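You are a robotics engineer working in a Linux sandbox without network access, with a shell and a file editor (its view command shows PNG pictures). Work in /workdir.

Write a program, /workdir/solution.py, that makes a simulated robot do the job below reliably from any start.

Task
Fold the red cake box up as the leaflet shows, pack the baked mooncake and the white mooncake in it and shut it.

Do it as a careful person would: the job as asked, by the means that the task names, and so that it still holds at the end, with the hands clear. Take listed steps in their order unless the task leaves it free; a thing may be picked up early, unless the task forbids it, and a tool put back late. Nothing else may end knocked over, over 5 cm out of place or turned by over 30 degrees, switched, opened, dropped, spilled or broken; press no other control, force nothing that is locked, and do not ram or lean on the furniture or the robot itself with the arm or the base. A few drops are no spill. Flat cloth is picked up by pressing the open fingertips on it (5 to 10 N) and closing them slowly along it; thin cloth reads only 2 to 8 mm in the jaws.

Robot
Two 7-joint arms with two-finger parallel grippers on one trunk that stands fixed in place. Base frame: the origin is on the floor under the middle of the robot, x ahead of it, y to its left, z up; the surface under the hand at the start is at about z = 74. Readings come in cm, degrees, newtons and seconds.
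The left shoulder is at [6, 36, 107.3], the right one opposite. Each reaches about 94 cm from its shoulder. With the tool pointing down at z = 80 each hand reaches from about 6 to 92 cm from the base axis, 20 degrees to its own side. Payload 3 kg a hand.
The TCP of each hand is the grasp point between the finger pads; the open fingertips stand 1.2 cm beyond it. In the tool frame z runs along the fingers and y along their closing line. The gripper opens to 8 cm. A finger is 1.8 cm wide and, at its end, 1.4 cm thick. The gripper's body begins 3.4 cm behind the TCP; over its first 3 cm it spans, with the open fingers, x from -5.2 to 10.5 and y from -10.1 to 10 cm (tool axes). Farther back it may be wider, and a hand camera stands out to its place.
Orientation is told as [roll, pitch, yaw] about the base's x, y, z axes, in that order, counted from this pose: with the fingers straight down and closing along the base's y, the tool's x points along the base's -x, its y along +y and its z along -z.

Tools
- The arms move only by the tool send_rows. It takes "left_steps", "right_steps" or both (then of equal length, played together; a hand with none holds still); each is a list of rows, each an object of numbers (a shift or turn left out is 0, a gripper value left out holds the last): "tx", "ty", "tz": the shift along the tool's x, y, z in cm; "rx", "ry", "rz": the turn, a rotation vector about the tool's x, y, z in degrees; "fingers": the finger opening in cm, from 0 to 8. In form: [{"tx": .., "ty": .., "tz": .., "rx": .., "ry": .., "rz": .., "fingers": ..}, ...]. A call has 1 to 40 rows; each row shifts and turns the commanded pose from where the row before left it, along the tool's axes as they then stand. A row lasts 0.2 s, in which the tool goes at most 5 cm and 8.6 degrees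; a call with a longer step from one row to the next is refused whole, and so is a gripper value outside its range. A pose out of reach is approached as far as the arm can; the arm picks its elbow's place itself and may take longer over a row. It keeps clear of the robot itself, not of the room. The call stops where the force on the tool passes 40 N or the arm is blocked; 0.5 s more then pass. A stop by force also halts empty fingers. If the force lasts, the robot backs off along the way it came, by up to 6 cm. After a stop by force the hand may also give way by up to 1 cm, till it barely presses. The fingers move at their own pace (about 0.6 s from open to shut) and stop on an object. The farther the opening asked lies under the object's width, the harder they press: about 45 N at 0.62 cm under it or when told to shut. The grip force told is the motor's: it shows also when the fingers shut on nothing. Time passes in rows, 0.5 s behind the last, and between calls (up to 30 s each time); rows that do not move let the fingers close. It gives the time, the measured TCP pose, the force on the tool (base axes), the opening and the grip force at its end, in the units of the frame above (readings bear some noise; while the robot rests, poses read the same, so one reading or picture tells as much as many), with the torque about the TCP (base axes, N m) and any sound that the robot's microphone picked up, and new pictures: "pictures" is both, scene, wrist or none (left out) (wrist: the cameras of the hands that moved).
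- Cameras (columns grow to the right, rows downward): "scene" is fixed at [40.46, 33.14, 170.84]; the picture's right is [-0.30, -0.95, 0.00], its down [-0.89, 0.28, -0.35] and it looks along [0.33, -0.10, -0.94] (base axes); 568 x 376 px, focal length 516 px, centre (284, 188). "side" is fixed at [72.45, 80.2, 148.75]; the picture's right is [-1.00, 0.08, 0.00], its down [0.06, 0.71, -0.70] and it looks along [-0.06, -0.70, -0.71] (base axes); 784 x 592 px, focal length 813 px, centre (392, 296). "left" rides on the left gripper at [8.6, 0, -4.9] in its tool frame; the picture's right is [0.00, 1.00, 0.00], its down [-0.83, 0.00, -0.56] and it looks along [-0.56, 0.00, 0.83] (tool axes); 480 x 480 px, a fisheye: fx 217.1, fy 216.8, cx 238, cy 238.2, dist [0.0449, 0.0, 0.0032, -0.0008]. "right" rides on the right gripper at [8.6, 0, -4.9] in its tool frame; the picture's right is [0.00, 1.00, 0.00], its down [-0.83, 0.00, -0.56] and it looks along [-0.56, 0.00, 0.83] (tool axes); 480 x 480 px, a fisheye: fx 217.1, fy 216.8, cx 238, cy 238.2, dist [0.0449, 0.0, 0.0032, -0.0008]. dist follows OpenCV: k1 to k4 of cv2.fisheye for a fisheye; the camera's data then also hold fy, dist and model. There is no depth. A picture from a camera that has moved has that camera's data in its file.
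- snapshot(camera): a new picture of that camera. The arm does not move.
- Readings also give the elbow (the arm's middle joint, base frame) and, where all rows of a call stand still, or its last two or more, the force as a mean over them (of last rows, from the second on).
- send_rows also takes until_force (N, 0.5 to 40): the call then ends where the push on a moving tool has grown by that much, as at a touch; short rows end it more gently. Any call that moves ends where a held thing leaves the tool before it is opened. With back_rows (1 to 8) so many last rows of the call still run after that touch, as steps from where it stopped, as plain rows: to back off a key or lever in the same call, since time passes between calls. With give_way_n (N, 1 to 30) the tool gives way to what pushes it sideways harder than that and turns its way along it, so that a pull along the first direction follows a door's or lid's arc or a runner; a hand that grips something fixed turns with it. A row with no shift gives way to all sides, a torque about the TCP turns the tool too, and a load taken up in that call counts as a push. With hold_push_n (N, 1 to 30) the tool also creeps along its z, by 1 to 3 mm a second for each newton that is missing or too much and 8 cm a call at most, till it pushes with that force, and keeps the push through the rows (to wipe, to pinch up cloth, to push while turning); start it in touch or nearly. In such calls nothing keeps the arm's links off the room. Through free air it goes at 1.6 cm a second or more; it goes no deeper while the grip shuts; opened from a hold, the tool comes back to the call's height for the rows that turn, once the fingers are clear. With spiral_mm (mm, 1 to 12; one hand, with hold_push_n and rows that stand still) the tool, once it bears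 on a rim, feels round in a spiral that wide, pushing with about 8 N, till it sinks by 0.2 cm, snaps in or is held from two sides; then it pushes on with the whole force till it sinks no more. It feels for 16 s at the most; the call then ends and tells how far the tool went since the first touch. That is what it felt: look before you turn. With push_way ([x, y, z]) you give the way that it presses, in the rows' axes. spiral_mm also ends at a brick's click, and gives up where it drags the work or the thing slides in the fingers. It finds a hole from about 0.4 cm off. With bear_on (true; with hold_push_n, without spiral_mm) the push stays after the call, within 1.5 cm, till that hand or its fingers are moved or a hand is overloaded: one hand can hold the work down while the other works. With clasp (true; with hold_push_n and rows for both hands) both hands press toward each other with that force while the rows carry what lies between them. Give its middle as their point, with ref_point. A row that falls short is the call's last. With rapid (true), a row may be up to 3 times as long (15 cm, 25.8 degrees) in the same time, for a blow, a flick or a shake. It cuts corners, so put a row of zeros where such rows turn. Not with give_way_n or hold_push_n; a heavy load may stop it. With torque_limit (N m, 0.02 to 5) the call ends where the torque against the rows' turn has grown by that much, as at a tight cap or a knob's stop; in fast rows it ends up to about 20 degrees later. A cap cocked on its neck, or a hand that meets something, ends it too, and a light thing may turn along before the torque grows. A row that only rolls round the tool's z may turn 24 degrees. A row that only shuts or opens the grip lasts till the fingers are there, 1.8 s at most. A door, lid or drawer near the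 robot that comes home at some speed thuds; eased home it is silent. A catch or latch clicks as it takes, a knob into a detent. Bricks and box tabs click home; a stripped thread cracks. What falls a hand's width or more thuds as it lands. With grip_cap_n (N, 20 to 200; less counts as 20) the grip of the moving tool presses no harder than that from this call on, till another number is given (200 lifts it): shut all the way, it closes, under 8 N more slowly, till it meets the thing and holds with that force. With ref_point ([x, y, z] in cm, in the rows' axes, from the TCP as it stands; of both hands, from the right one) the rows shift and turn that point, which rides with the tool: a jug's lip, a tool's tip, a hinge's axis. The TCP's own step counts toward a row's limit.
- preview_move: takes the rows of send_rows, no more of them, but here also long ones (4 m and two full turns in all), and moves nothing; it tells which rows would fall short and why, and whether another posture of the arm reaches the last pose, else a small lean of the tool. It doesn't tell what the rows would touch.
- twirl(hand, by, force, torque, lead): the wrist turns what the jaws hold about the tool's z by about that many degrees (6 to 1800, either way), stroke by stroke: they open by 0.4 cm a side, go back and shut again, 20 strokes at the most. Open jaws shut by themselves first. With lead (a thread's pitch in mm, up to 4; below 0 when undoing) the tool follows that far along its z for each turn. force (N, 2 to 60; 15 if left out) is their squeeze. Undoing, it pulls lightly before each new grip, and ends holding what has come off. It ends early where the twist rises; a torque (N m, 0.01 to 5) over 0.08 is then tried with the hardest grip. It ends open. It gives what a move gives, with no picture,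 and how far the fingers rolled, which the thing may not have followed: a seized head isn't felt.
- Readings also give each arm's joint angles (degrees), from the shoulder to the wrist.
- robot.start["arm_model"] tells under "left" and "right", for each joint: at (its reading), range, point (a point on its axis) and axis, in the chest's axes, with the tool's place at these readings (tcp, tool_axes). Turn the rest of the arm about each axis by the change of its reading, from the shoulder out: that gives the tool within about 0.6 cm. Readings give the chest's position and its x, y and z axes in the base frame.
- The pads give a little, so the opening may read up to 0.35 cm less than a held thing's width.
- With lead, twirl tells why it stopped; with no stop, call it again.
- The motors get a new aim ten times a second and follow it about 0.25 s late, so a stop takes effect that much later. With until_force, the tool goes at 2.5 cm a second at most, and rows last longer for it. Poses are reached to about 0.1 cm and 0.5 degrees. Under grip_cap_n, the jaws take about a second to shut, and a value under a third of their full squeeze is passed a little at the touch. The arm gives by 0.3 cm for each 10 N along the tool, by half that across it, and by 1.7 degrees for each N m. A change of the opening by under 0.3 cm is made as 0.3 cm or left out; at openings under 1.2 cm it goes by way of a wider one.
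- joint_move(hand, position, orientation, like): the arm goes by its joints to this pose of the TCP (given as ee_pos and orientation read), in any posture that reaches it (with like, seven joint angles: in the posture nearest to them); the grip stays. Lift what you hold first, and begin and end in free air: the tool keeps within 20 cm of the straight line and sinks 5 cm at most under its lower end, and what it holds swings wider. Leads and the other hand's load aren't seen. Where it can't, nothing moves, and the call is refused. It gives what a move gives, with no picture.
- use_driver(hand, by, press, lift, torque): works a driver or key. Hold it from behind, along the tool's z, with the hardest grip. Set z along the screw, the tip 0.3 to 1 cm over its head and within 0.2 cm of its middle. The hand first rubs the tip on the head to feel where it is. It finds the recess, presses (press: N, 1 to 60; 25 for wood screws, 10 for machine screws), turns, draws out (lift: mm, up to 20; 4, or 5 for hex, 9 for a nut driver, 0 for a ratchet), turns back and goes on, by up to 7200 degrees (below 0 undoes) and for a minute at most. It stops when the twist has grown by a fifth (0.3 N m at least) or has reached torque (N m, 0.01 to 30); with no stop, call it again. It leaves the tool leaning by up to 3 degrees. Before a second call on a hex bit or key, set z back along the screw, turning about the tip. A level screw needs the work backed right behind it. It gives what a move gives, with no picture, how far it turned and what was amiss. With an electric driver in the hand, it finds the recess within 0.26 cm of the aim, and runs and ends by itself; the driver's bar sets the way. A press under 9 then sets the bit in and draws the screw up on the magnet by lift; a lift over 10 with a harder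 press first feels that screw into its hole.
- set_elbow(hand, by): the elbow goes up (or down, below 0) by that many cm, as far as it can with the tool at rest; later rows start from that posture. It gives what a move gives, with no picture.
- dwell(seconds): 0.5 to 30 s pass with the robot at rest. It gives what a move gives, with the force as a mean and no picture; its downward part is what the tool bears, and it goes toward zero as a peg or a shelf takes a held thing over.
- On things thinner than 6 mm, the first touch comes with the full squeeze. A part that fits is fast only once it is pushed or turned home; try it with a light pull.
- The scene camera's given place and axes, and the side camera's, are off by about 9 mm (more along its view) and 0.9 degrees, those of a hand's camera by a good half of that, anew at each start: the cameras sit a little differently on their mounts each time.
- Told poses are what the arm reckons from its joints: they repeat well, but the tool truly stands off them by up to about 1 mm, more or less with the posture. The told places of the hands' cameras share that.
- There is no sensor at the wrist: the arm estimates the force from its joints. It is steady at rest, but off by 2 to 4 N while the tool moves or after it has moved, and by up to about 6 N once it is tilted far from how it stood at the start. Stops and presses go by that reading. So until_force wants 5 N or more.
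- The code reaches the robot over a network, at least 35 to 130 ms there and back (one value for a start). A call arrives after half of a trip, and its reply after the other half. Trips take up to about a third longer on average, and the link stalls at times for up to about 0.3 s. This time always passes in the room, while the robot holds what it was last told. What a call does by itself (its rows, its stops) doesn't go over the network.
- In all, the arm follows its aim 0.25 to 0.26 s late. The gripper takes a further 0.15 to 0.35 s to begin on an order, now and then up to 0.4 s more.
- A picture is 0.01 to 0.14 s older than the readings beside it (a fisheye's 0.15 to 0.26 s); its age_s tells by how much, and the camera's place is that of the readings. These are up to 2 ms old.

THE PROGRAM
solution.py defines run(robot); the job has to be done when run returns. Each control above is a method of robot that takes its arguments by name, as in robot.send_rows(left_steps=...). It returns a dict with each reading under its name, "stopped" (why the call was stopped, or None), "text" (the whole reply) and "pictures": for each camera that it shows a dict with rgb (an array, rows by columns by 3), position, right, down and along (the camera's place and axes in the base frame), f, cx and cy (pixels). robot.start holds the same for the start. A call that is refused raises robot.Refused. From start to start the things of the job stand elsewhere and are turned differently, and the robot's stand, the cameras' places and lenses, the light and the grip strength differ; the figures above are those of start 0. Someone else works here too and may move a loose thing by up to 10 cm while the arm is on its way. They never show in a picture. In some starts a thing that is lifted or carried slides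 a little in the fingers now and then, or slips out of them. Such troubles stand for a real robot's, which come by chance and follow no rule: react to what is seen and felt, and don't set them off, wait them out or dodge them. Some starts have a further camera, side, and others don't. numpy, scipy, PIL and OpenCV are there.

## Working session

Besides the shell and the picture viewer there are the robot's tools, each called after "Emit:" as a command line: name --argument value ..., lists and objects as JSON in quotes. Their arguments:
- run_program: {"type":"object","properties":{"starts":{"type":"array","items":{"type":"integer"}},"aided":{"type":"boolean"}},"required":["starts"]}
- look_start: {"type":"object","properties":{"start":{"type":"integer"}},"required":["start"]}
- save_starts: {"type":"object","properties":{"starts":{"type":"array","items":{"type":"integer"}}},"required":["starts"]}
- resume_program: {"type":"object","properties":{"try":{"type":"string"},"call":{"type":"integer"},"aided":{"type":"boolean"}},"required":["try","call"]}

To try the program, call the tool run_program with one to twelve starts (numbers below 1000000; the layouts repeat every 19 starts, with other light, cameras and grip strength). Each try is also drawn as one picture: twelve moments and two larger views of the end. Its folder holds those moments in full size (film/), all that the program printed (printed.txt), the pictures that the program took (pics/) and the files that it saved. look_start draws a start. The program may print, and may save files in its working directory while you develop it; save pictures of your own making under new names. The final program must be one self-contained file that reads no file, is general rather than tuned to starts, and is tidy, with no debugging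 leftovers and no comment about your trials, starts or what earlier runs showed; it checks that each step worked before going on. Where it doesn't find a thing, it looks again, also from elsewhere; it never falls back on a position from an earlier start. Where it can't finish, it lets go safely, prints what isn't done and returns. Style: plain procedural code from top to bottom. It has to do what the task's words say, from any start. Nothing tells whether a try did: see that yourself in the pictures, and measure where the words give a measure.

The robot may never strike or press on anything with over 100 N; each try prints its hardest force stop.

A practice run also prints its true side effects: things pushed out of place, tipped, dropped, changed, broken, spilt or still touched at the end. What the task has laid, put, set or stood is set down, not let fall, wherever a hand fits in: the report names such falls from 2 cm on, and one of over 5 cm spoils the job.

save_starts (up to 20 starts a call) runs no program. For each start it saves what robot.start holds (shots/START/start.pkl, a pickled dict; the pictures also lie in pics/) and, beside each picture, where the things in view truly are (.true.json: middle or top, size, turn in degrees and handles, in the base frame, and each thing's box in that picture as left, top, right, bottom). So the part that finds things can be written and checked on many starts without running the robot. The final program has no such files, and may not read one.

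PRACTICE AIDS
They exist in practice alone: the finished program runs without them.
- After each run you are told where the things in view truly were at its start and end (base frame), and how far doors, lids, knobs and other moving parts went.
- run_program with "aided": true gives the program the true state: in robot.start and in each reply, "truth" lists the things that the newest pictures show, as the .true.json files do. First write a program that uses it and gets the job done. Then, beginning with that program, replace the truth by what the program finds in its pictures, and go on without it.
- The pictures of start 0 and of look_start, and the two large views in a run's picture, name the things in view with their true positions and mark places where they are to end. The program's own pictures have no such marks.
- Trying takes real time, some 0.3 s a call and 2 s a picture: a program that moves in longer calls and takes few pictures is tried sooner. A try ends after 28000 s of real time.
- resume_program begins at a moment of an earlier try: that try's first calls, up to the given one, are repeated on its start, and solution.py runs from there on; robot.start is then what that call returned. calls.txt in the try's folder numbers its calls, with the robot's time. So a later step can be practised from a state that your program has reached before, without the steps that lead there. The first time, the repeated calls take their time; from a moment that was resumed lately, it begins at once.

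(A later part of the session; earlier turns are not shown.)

Emit:
run_program --starts '[11]' --aided true

```text
start 11: the program ran to its end; ended at 140 s after 55 calls; force stops 0; side effects: none; picture: runs/011_start11/film.png
truly, at the start (base frame, cm): red cake box middle [55.9, -6.9, 74.1], turned 107.0 degrees; baked mooncake middle [82.2, 5.3, 76.1], turned 122.0 degrees; red cake box inside top [55.8, -6.9, 74.3], turned 107.0 degrees; white mooncake middle [84.1, -3.5, 76.1], turned 122.0 degrees; red cake box left back ear middle [50.6, -20.1, 74.1], turned to 0.0 degrees (shut 90.0, open 0.0); red cake box left lid wing middle [41.8, -21.8, 74.1], turned to 0.0 degrees (shut 90.0, open 0.0); cake box leaflet middle [67.4, -36.9, 87.3], turned -167.0 degrees; red cake box left side middle [59.2, -17.4, 74.1], turned to 0.0 degrees (shut 90.0, open 0.0); red cake box back wall middle [47.3, -9.6, 74.1], turned to -0.0 degrees (shut 90.0, open 0.0); red cake box lid middle [39.1, -12.1, 74.1], turned to -0.0 degrees (shut 90.0, open 0.0); red cake box right side middle [52.6, 3.7, 74.1], turned to 0.0 degrees (shut 90.0, open 0.0); red cake box right front ear middle [61.4, 6.5, 74.1], turned to -0.0 degrees (shut 90.0, open 0.0); red cake box lid flap middle [31.4, -14.6, 74.1], turned to 0.0 degrees (shut 90.0, open 0.0); red cake box right back ear middle [44.0, 1.0, 74.1], turned to 0.0 degrees (shut 90.0, open 0.0); red cake box left front ear middle [68.1, -14.6, 74.1], turned to -0.0 degrees (shut 90.0, open 0.0); red cake box right lid wing middle [35.8, -2.7, 74.1], turned to 0.0 degrees (shut 90.0, open 0.0)
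truly, at the end (base frame, cm): red cake box middle [56.2, -6.8, 74.2], turned 107.0 degrees; baked mooncake middle [82.2, 5.3, 76.1], turned 122.0 degrees; red cake box inside top [56.0, -6.9, 74.3], turned 107.0 degrees; white mooncake middle [84.1, -3.5, 76.1], turned 122.0 degrees; red cake box back wall middle [47.5, -9.4, 74.2], turned to 0.0 degrees (shut 90.0, open 0.0); red cake box left side middle [59.4, -17.4, 74.2], turned to 0.0 degrees (shut 90.0, open 0.0); red cake box right side middle [53.0, 3.8, 74.2], turned to 0.0 degrees (shut 90.0, open 0.0); red cake box front wall middle [64.9, -4.2, 74.2], turned to 0.2 degrees (shut 90.0, open 0.0); red cake box left back ear middle [50.7, -20.0, 74.2], turned to 0.0 degrees (shut 90.0, open 0.0); red cake box right back ear middle [44.3, 1.1, 74.2], turned to 0.1 degrees (shut 90.0, open 0.0); red cake box lid middle [39.3, -11.9, 74.1], turned to -0.0 degrees (shut 90.0, open 0.0); red cake box wall top middle [67.5, -3.4, 74.2], turned to -0.0 degrees (shut 90.0, open 0.0); red cake box left front ear middle [68.2, -14.7, 74.2], turned to 0.0 degrees (shut 90.0, open 0.0); red cake box right front ear middle [61.8, 6.4, 74.2], turned to 0.0 degrees (shut 90.0, open 0.0); red cake box inner wall middle [70.1, -2.6, 74.2], turned to -0.0 degrees (shut 90.0, open 0.0); red cake box left lid wing middle [41.9, -21.6, 74.2], turned to 0.1 degrees (shut 90.0, open 0.0)
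truly, parts that move: red cake box left back ear turns from 90 (shut) to 0 (open) degrees: 0 at the start, 0 to 0 on the way, 0 at the end; red cake box left lid wing turns from 90 (shut) to 0 (open) degrees: 0 at the start, 0 to 0.2 on the way, 0.1 at the end; red cake box left side turns from 90 (shut) to 0 (open) degrees: 0 at the start, 0 to 1.4 on the way, 0 at the end; red cake box back wall turns from 90 (shut) to 0 (open) degrees: -0 at the start, -0 to 0.2 on the way, 0 at the end; red cake box lid turns from 90 (shut) to 0 (open) degrees: -0 at the start, -0 to -0 on the way, -0 at the end; red cake box right side turns from 90 (shut) to 0 (open) degrees: 0 at the start, 0 to 7 on the way, 0 at the end; red cake box right front ear turns from 90 (shut) to 0 (open) degrees: -0 at the start, -0 to -0 on the way, 0 at the end; red cake box lid flap turns from 90 (shut) to 0 (open) degrees: 0 at the start, 0 to 0 on the way, 0 at the end
bite |l -2.57 13.59 1.45 F 0.3 10.2 5.8 w 5.06 g 2 |r 0.06 -6.11 1.65 F -3.3 -3.0 6.7 w 8.00 g 0 |box 0.1 -0.0 0.1 y107 t0 
15 |l -2.57 13.15 2.34 F 0.7 8.5 -1.5 w 5.06 g 1 |r 0.13 -6.38 1.66 F -3.8 -7.5 8.2 w 8.00 g 0 |box 0.1 -0.4 0.3 y107 t1 ls=1 rs=7
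45 |l -2.63 11.00 4.68 F 0.8 -0.6 -0.2 w 5.00 g 0 |r 0.14 -6.19 1.64 F -1.1 -3.7 5.2 w 8.00 g 0 |box 0.1 -0.7 0.1 y107 t0 ls=1
== right side 15 5.0 None
bite |l -13.48 13.36 13.90 F -0.1 -0.8 1.3 w 3.00 g 0 |r -18.03 -6.06 1.63 F -3.0 1.2 10.0 w 7.98 g 0 |box 0.0 0.0 0.2 y107 t0 ls=1
15 |l -13.48 13.36 13.89 F -0.1 -0.8 1.3 w 3.00 g 0 |r -18.03 -6.06 1.63 F -2.9 1.1 10.0 w 7.98 g 0 |box 0.0 0.0 0.2 y107 t0 ls=1
45 |l -13.48 13.36 13.89 F -0.1 -0.8 1.3 w 3.00 g 0 |r -18.02 -6.07 1.63 F -2.7 1.0 10.0 w 7.98 g 0 |box 0.0 0.0 0.2 y107 t0 ls=1
== right lid wing 40 3.0 None
bite |l 6.28 6.41 11.00 F -0.5 -0.6 -0.3 w 7.99 g 0 |r -2.67 -13.38 1.44 F 0.7 -1.6 -0.8 w 5.02 g 0 |box -0.0 0.2 0.2 y107 t0 
15 |l 6.29 6.42 10.99 F -0.5 -0.5 -0.3 w 7.99 g 0 |r -2.58 -12.88 2.54 F 0.5 0.9 -4.1 w 5.00 g 0 |box -0.1 0.4 0.2 y108 t0 
45 |l 6.28 6.41 11.00 F -0.6 -0.5 -0.4 w 7.99 g 0 |r -2.63 -11.10 4.65 F -0.9 1.0 -4.3 w 5.00 g 0 |box -0.1 0.4 0.2 y108 t0 
== left side -15 5.0 None
bite |l -11.43 9.47 10.98 F 0.1 0.4 -0.4 w 7.99 g 0 |r -20.84 -11.97 1.45 F -2.0 -1.1 -3.5 w 3.00 g 0 |box 0.0 0.1 0.2 y107 t0 
15 |l -11.43 9.47 10.98 F -0.0 0.5 -0.7 w 7.99 g 0 |r -20.79 -11.46 2.34 F -2.2 0.2 -2.4 w 3.00 g 0 |box 0.2 0.2 0.2 y107 t0 
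45 |l -11.43 9.47 10.98 F -0.4 0.6 -0.7 w 7.99 g 0 |r -20.72 -9.93 4.14 F -0.9 0.5 -2.4 w 3.00 g 0 |box 0.2 0.2 0.2 y107 t0 
== left lid wing -25 3.0 None
bite |l 19.35 7.18 41.16 F 0.8 -0.8 -0.1 w 4.99 g 0 |r -4.10 -0.13 1.65 F -2.4 -0.8 8.5 w 7.99 g 0 |box 0.0 0.1 0.1 y107 t0 
15 |l 18.63 6.95 43.67 F 0.1 -1.3 0.2 w 4.99 g 0 |r -4.09 -0.12 1.65 F -2.4 -0.2 8.9 w 7.99 g 0 |box 0.0 0.1 0.1 y107 t0 
35 |l 17.29 6.72 45.79 F -0.2 -1.6 -0.2 w 4.99 g 0 |r -4.08 -0.12 1.65 F -2.3 -0.8 9.0 w 7.99 g 0 |box 0.1 0.1 0.1 y107 t0 
== inner wall 15 5.0 None
bite |l 1.03 55.95 17.37 F 0.3 0.6 -0.6 w 4.99 g 0 |r -3.04 -0.12 1.63 F -1.8 1.1 8.5 w 7.98 g 0 |box 0.1 -0.0 0.1 y107 t0 
15 |l 0.74 55.59 18.43 F 0.7 -1.6 0.8 w 4.99 g 0 |r -3.04 -0.12 1.64 F -1.0 1.5 7.5 w 7.98 g 0 |box 0.1 -0.0 0.1 y107 t0 
45 |l -0.25 54.36 20.15 F 1.1 -1.1 -0.3 w 4.99 g 0 |r -3.04 -0.12 1.63 F -1.2 1.3 7.6 w 7.98 g 0 |box 0.1 -0.0 0.1 y107 t0 
== lid flap 15 5.0 None
```

```bash
cd /workdir; head -5 $(ls -d runs/*/ | tail -1)printed.txt
```

```text
bite |l -2.57 13.59 1.45 F 0.3 10.2 5.8 w 5.06 g 2 |r 0.06 -6.11 1.65 F -3.3 -3.0 6.7 w 8.00 g 0 |box 0.1 -0.0 0.1 y107 t0 
15 |l -2.57 13.15 2.34 F 0.7 8.5 -1.5 w 5.06 g 1 |r 0.13 -6.38 1.66 F -3.8 -7.5 8.2 w 8.00 g 0 |box 0.1 -0.4 0.3 y107 t1 ls=1 rs=7
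45 |l -2.63 11.00 4.68 F 0.8 -0.6 -0.2 w 5.00 g 0 |r 0.14 -6.19 1.64 F -1.1 -3.7 5.2 w 8.00 g 0 |box 0.1 -0.7 0.1 y107 t0 ls=1
== right side 15 5.0 None
bite |l -13.48 13.36 13.90 F -0.1 -0.8 1.3 w 3.00 g 0 |r -18.03 -6.06 1.63 F -3.0 1.2 10.0 w 7.98 g 0 |box 0.0 0.0 0.2 y107 t0 ls=1
```

```bash
cd /workdir; ls; ls w runs; cat w/lib0.py
```

```text
110->53, 135->69 (hard stop ~135), pressed 18N:142->77, 28N:145->82, 32N:147->84 (ears bend back -11). no time creep, repeating doesn't add.
two-handed side overfold works (w/e5.py): hold floor 15N at far side lean 15, pusher lean 20, hands' long axis along u
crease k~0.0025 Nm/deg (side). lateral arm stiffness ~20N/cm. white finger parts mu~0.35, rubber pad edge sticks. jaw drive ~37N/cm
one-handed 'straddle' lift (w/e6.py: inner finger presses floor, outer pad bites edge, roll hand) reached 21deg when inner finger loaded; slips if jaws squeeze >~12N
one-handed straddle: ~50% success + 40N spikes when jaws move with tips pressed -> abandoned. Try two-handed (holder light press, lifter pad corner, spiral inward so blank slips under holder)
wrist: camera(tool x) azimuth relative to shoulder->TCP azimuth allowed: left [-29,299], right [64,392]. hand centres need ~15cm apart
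pics
runs
shots
solution.py
start0
w
runs:
002_start0
003_start0
004_start0
005_start14
006_start14
007_start14
008_start13
009_start13
010_start11
010_start4
011_start11

w:
all.png
blank.png
common.py
e1.py
e2.py
e3.py
e4.py
e5.py
e6.py
e7.py
leaf.png
lib0.py
v.png
import time
import numpy as np
import cv2
from scipy.spatial.transform import Rotation as Rot
np.set_printoptions(precision=2, suppress=True, linewidth=200)
DOWN = np.diag([-1.0, 1.0, -1.0])
S = {}
def unit(v):
    v = np.asarray(v, float); return v / np.linalg.norm(v)
def rot(axis, deg):
    return Rot.from_rotvec(unit(axis) * np.radians(deg)).as_matrix()
def measured(h):
    r = S['r']
    return np.array(r[h + '_ee_pos'], float), Rot.from_euler('xyz', r[h + '_orientation'], degrees=True).as_matrix() @ DOWN
def begin(robot):
    S['robot'] = robot; S['r'] = robot.start
    S['cmd'] = {h: measured(h) for h in ('left', 'right')}
    S['T'] = {}
    note(robot.start)
def note(r):
    if 'left_ee_pos' in r: S['r'] = r
    t = r.get('truth')
    if t:
        for x in (t['things'] if isinstance(t, dict) and 'things' in t else t): S['T'][x['name']] = x
    return r
def rows_for(h, way, step=4.0, turn=8.0):
    p, R = S['cmd'][h]; rows = []
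    for w in way:
        q, Q = np.asarray(w[0], float), w[1]
        rv = Rot.from_matrix(R.T @ Q).as_rotvec()
        n = max(1, int(np.ceil(max(np.linalg.norm(q - p) / step, np.degrees(np.linalg.norm(rv)) / turn))))
        d = (q - p) / n
        for i in range(n):
            t = R.T @ d; a = np.degrees(rv / n)
            row = dict(tx=t[0], ty=t[1], tz=t[2], rx=a[0], ry=a[1], rz=a[2])
            if len(w) > 2: row['fingers'] = w[2]
            p = p + d; R = R @ Rot.from_rotvec(rv / n).as_matrix()
            rows.append(({k: float(v) for k, v in row.items()}, p, R))
    return rows
def go(h, way, step=4.0, turn=8.0, **kw):
    rows = rows_for(h, way, step, turn)
    pics = kw.pop('pictures', None)
    for i in range(0, len(rows), 40):
        part = rows[i:i + 40]
        k = dict(kw)
        if pics and i + 40 >= len(rows): k['pictures'] = pics
        r = note(S['robot'].send_rows(**{h + '_steps': [x[0] for x in part]}, **k))
        S['cmd'][h] = part[-1][1:]
        if r['stopped'] or 'hold_push_n' in kw or 'give_way_n' in kw:
            S['cmd'][h] = measured(h)
        if r['stopped']:
            print('  stopped', h, r['stopped']); break
    return r
def frame(z, y):
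    z = unit(z); y = np.asarray(y, float); y = unit(y - z * (y @ z))
    return np.column_stack([np.cross(y, z), y, z])
def show(h, tag=''):
    r = S['r']; p, R = measured(h)
    print(tag, h, 't', r['clock'], 'p', p, 'err', p - S['cmd'][h][0], 'F', r[h + '_wrist_force'], 'w', r[h + '_grip_width'], r[h + '_gripper_force'])
def angles():
    return {n[13:]: t['now'] for n, t in S['T'].items() if 'now' in t and abs(t['now']) > 0.5}
def boxframe():
    b = S['T']['red cake box']; a = np.radians(b['yaw'] - 90)
    u = np.array([np.cos(a), np.sin(a), 0]); v = np.array([-u[1], u[0], 0])
    return np.array([b['centre'][0], b['centre'][1], 74.0]), u, v
Z = np.array([0, 0, 1.0])
def framex(z, x):
    z = unit(z); x = np.asarray(x, float); x = unit(x - z * (x @ z))
    return np.column_stack([x, np.cross(z, x), z])
def lean(d, deg):
    """tool z for a hand whose top leans toward d"""
    a=np.radians(deg); return -Z*np.cos(a)-unit(d)*np.sin(a)
def lowest(R, w):
    pts=np.array([[sx*0.87,sy*(w/2+y),z] for sx in(-1,1) for sy in(-1,1) for y,z in((0,1.14),(0.9,1.2),(1.35,1.2))])
    return -(pts@R.T)[:,2].min()
def st(tag=''):
    c,u,v=S['B']; r=S['r']; o=str(tag)
    for h in S.get('show',('left','right')):
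        p=measured(h)[0]-c; F=np.array(r[h+'_wrist_force'])
        o+=' |%s %.2f %.2f %.2f F %.1f %.1f %.1f w %.2f g %.0f'%(h[0],p@u,p@v,p[2],F@u,F@v,F[2],r[h+'_grip_width'],r[h+'_gripper_force'])
    b=S['T']['red cake box']; d=b['centre']-c
    extra=[l for l in r['text'].split('\n') if not l.startswith(('left','right','chest','clock','stops so'))]
    print(o,'|box %.1f %.1f %.1f y%.0f t%.0f'%(d@u,d@v,d[2],b['yaw'],b['tilt']),' '.join('%s=%.0f'%(''.join(w[0] for w in k.split()),a) for k,a in sorted(angles().items())),*extra)
SH={'left':np.array([6,36.]),'right':np.array([6,-36.])}
def azim(h,p,R):
    """camera azimuth unwrapped into the wrist's range, and the lean"""
    k=np.cross(-Z,R[:,2]); s=np.linalg.norm(k); L=k/s*np.arctan2(s,-R[2,2]) if s>1e-9 else np.zeros(3)
    x=Rot.from_rotvec(-L).apply(R[:,0]); a=np.degrees(np.arctan2(x[1],x[0]))
    r=p[:2]-SH[h]; mid=np.degrees(np.arctan2(r[1],r[0]))+(135 if h=='left' else 228)
    return (a-mid+180)%360-180+mid,L
def swing(h,q,Q,w,start=None):
    p,R=start or S['cmd'][h]; a,L=azim(h,p,R); b,M=azim(h,np.asarray(q,float),Q)
    n=int(abs(b-a)/45)+1; out=[]
    for t in np.arange(1,n+1)/n:
        c=np.radians(a+(b-a)*t)
        out.append((p+(q-p)*t,Rot.from_rotvec(L+(M-L)*t).as_matrix()@framex(-Z,[np.cos(c),np.sin(c),0]),w))
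    return out
def travel(h,q,Q,w,up=12):
    p,R=S['cmd'][h]; z=max(p[2],74+up,q[2])
    a=np.array([p[0],p[1],z]); b=np.array([q[0],q[1],z])
    return go(h,[(a,R)]+swing(h,b,Q,w,(a,R))+[(q,Q,w)])
def park(h):
    travel(h,np.array([42,32 if h=='left' else -28,106.]),DOWN,8.0)
```

View /workdir/start0/pics/000_scene.png

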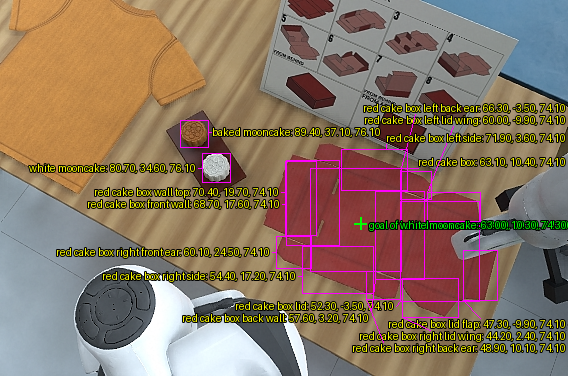

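View /workdir/start0/pics/000_side.png

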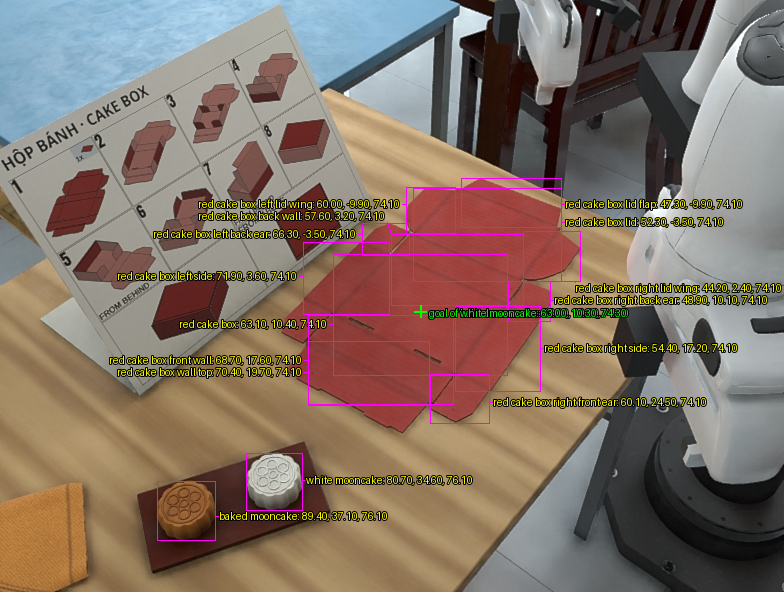

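View /workdir/w/leaf.png

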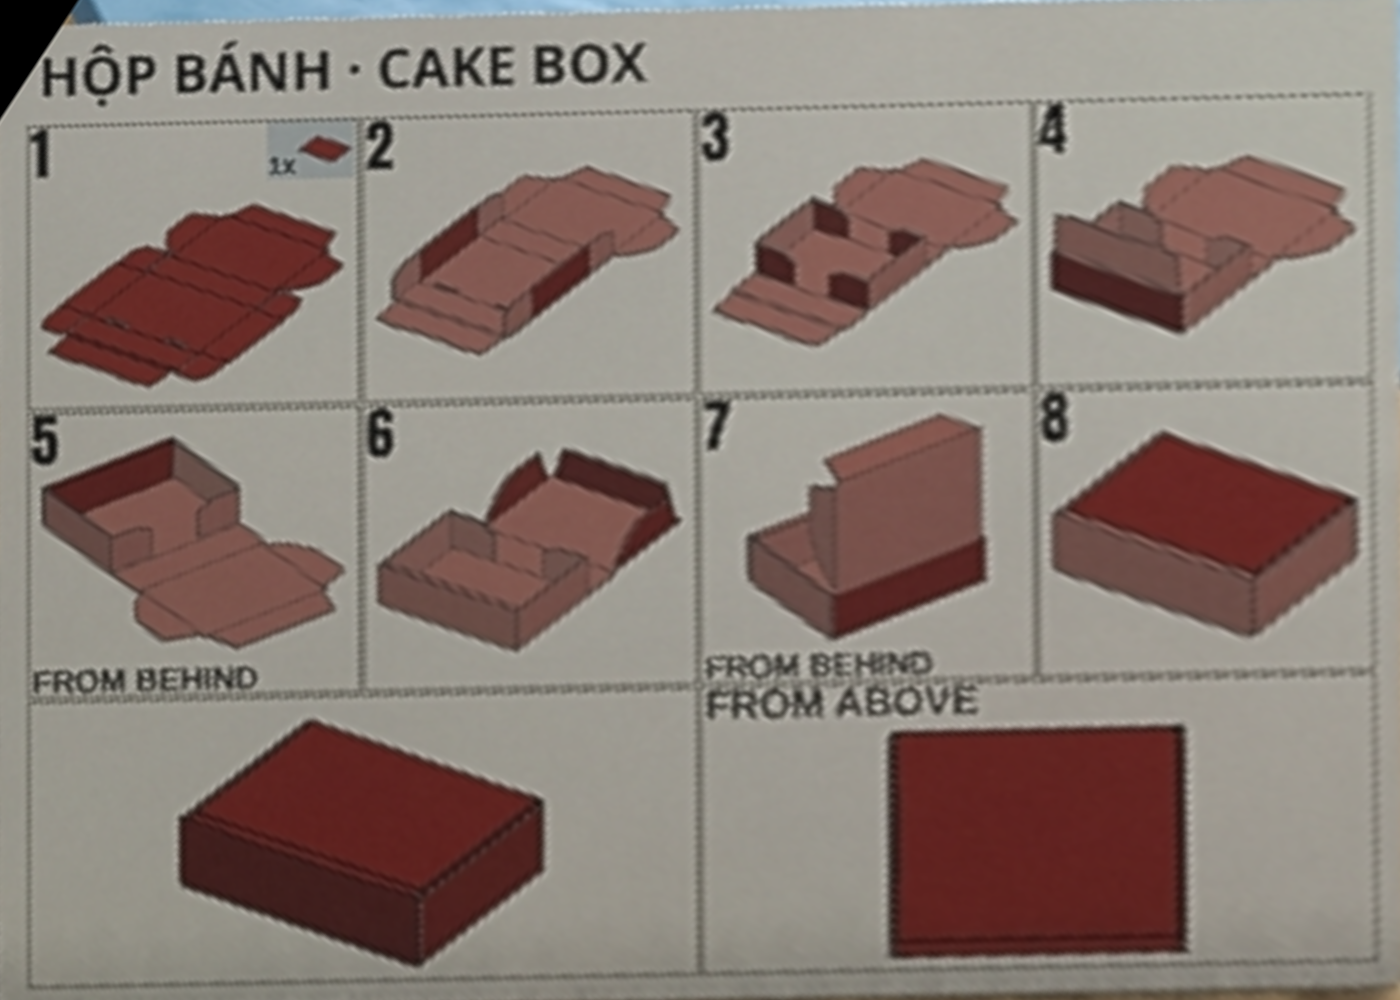

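View /workdir/w/all.png

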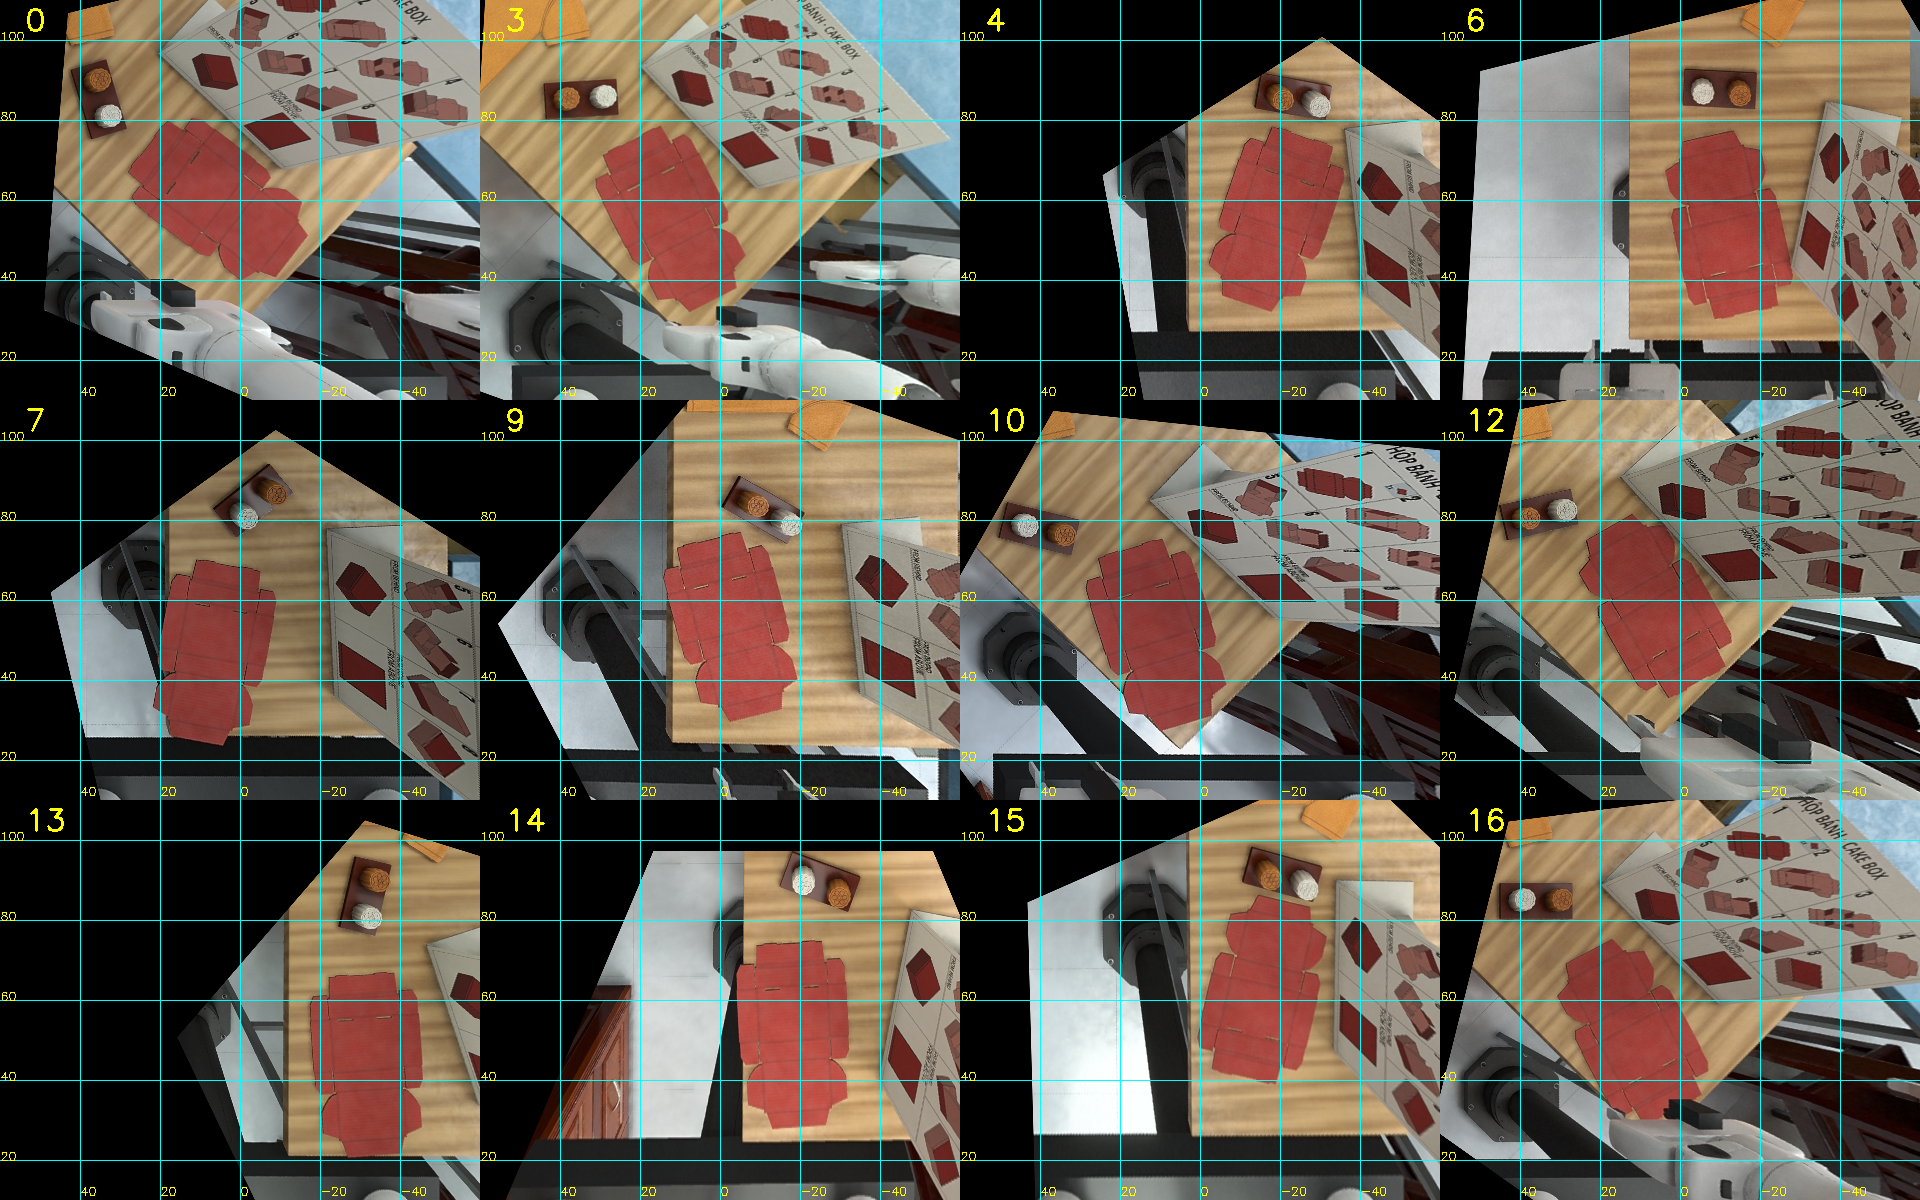

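```bash
cd /workdir; cat w/e5.py; echo ------; cat w/e7.py; echo -----; cat w/common.py
```

```text
def run(robot):
    begin(robot)
    S['B']=c,u,v=boxframe()
    P=lambda a,b,z: c+a*u+b*v+z*Z
    go('left',[([50,25,100],DOWN)])
    go('right',[([50,-47,108],DOWN),([52,-22,108],DOWN)])
    RR=framex(-Z,v); h=lowest(RR,8)
    go('right',[(P(0,-12,28),RR,8.0),(P(0,-15.2,h+1),RR,8.0)])
    go('right',[(P(0,-15.2,h+0.0),RR,8.0),(P(0,-10.5,h+0.0),RR,8.0),(P(0,-11.5,h+1.0),RR,8.0)],step=0.4)
    go('right',[(P(0,-12,30),RR,8.0),(P(-10,-25,36),DOWN,8.0)])
    S['B']=c,u,v=boxframe()
    def at(a,r=4.2):
        d=v*np.cos(np.radians(a))+Z*np.sin(np.radians(a))
        return P(0,8.65,0.15)+r*d, framex(-d,-u)
    p,R=at(0,9)
    go('left',[(p+15*Z,R,3.0),(p,R,3.0)])
    go('left',[at(0)],step=1)
    now=0
    for a,back,wait in [(90,42,0),(90,42,0),(90,42,15),(110,54,0)]:
        go('left',[at(now)+(0.0,)]*4,grip_cap_n=20)
        go('left',[at(x) for x in np.linspace(now,a,16)[1:]]); st('at %d'%a)
        if wait: robot.dwell(seconds=wait)
        go('left',[at(x) for x in np.linspace(a,back,10)[1:]]+[at(back)+(3.0,)]*4); st('rel')
        now=back
    go('left',[at(now,12)])
    S['B']=c,u,v=boxframe()
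    RL=framex(lean(v,20),-v)
    go('left',[(P(0,17,12),RL,6.0),(P(0,16,4),RL)])
    RR=framex(lean(-v,15),v); h=lowest(RR,8)+0.3
    go('right',[(P(0,-9,30),RR,8.0),(P(0,-8,h+1),RR,8.0)])
    go('right',[(P(0,-8,h-0.7),RR,8.0)],step=0.3); st('hold')
    def tip(a,r=3.3):
        a=np.radians(a); d=v*np.cos(a)+Z*np.sin(a); n=v*np.sin(a)-Z*np.cos(a)
        pts=np.array([[-.87,0,1.2],[.87,0,1.2]])@RL.T
        k=pts[np.argmin(pts@n)]
        return P(0,8.65,0.15)+r*d+0.15*n-n*(k@n)-d*(pts.mean(0)@d), RL
    for a in [125,140,155,170,178]:
        go('left',[tip(x) for x in np.linspace(75,a,20)]); st('at %d'%a)
        go('left',[tip(x) for x in np.linspace(a,75,14)]+[(P(0,15,4),RL)]); st('rel')
    note(robot.dwell(seconds=25)); st('later')
    robot.snapshot(camera='side')
------
def hold(h,q,away,press):
    R=framex(lean(away,8),away); z=74.3+lowest(R,8); q=np.array([q[0],q[1],z])
    travel(h,q+0.7*Z,R,8.0); go(h,[(q-press*Z,R)],step=0.3)
def lift(h,name,H,d,L,beta=15,w=5.0,top=45,bite=0.5,spiral=0.8,n=24):
    e=np.cross(Z,d)
    R=rot(Z,beta)@framex(-Z,d)
    sy=1 if R[:,1]@d>0 else -1            # the outer finger
    y=sy*R[:,1]
    R=rot(np.cross(Z,y),np.degrees(0.40/(w+2.2)))@R
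    k=R@np.array([-0.85,sy*w/2,1.14])
    low=lowest(R,w)
    def at(r,z): return H+d*r-k*[1,1,0]+Z*(low+z),R,w
    p=at(L+0.7,0.7); travel(h,*p)
    go(h,[at(L+0.7,-0.1),at(L-bite,-0.1)],step=0.15); st('bite')
    for a0,a1 in [(0,15),(15,top)]:
        go(h,[at(L*np.cos(np.radians(a))-bite-spiral*a/top,L*np.sin(np.radians(a))-0.1) for a in np.linspace(a0,a1,n//2+1)[1:]]); st(a1)
    p,R=S['cmd'][h]
    go(h,[(p+3*d,R),(p+10*Z+3*d,R)],step=1.5); print('==',name,beta,w,angles().get(name))
def run(robot):
    begin(robot)
    P=lambda a,b,z=0: S['B'][0]+a*S['B'][1]+b*S['B'][2]+z*Z
    go('right',[(measured('right')[0]*[1,1,0]+108*Z,DOWN)]); park('left'); park('right')
    def both(hh,q,away,press,h,*a,**k):
        hold(hh,q,away,press); lift(h,*a,**k)
        p,R=S['cmd'][hh]; go(hh,[(p+10*Z,R)])
        S['B']=boxframe()
    S['B']=c,u,v=boxframe()
    both('right',P(0,-6),-v,0.35,'left','right side',P(0,8.65),v,4.82)
    both('right',P(-18,-6),-v,0.35,'left','right lid wing',P(-19,8.2),v,3.95,beta=40,w=3.0)
    both('left',P(0,6),v,0.55,'right','left side',P(0,-8.65),-v,4.82,beta=-15)
    both('left',P(-18,6),v,0.35,'right','left lid wing',P(-19,-8.2),-v,3.95,beta=-25,w=3.0,n=14)
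    p,R=S['cmd']['right']; go('right',[(p+12*Z+8*v,R)]); park('right'); park('left')
    both('right',P(-4,0),-u,0.35,'left','inner wall',P(6.65,0),u,10.05,beta=15,top=35)
    park('left')
    both('right',P(-3,0),u,0.35,'left','lid flap',P(-23.75,0),-u,3.95,beta=15)
-----
import json,pickle,numpy as np,cv2
def truth(i):
    T={}
    for c in ['scene','side','left','right']:
        try:
            for t in json.load(open(f'/workdir/shots/{i}/pics/000_{c}.true.json'))['things']: T[t['name']]=t
        except FileNotFoundError: pass
    return T
def start(i): return pickle.load(open(f'/workdir/shots/{i}/start.pkl','rb'))
def project(p,X):
    X=np.asarray(X,float)-np.asarray(p['position'])
    x,y,z=X@np.asarray(p['right']),X@np.asarray(p['down']),X@np.asarray(p['along'])
    if p.get('model')=='fisheye':
        r=np.hypot(x,y)+1e-9; th=np.arctan2(r,z); k=p['dist']
        d=th*(1+k[0]*th**2+k[1]*th**4+k[2]*th**6+k[3]*th**8)
        return np.stack([p['cx']+p['f']*d*x/r,p['cy']+p['fy']*d*y/r],-1)
    return np.stack([p['cx']+p['f']*x/z,p['cy']+p.get('fy',p['f'])*y/z],-1)
```

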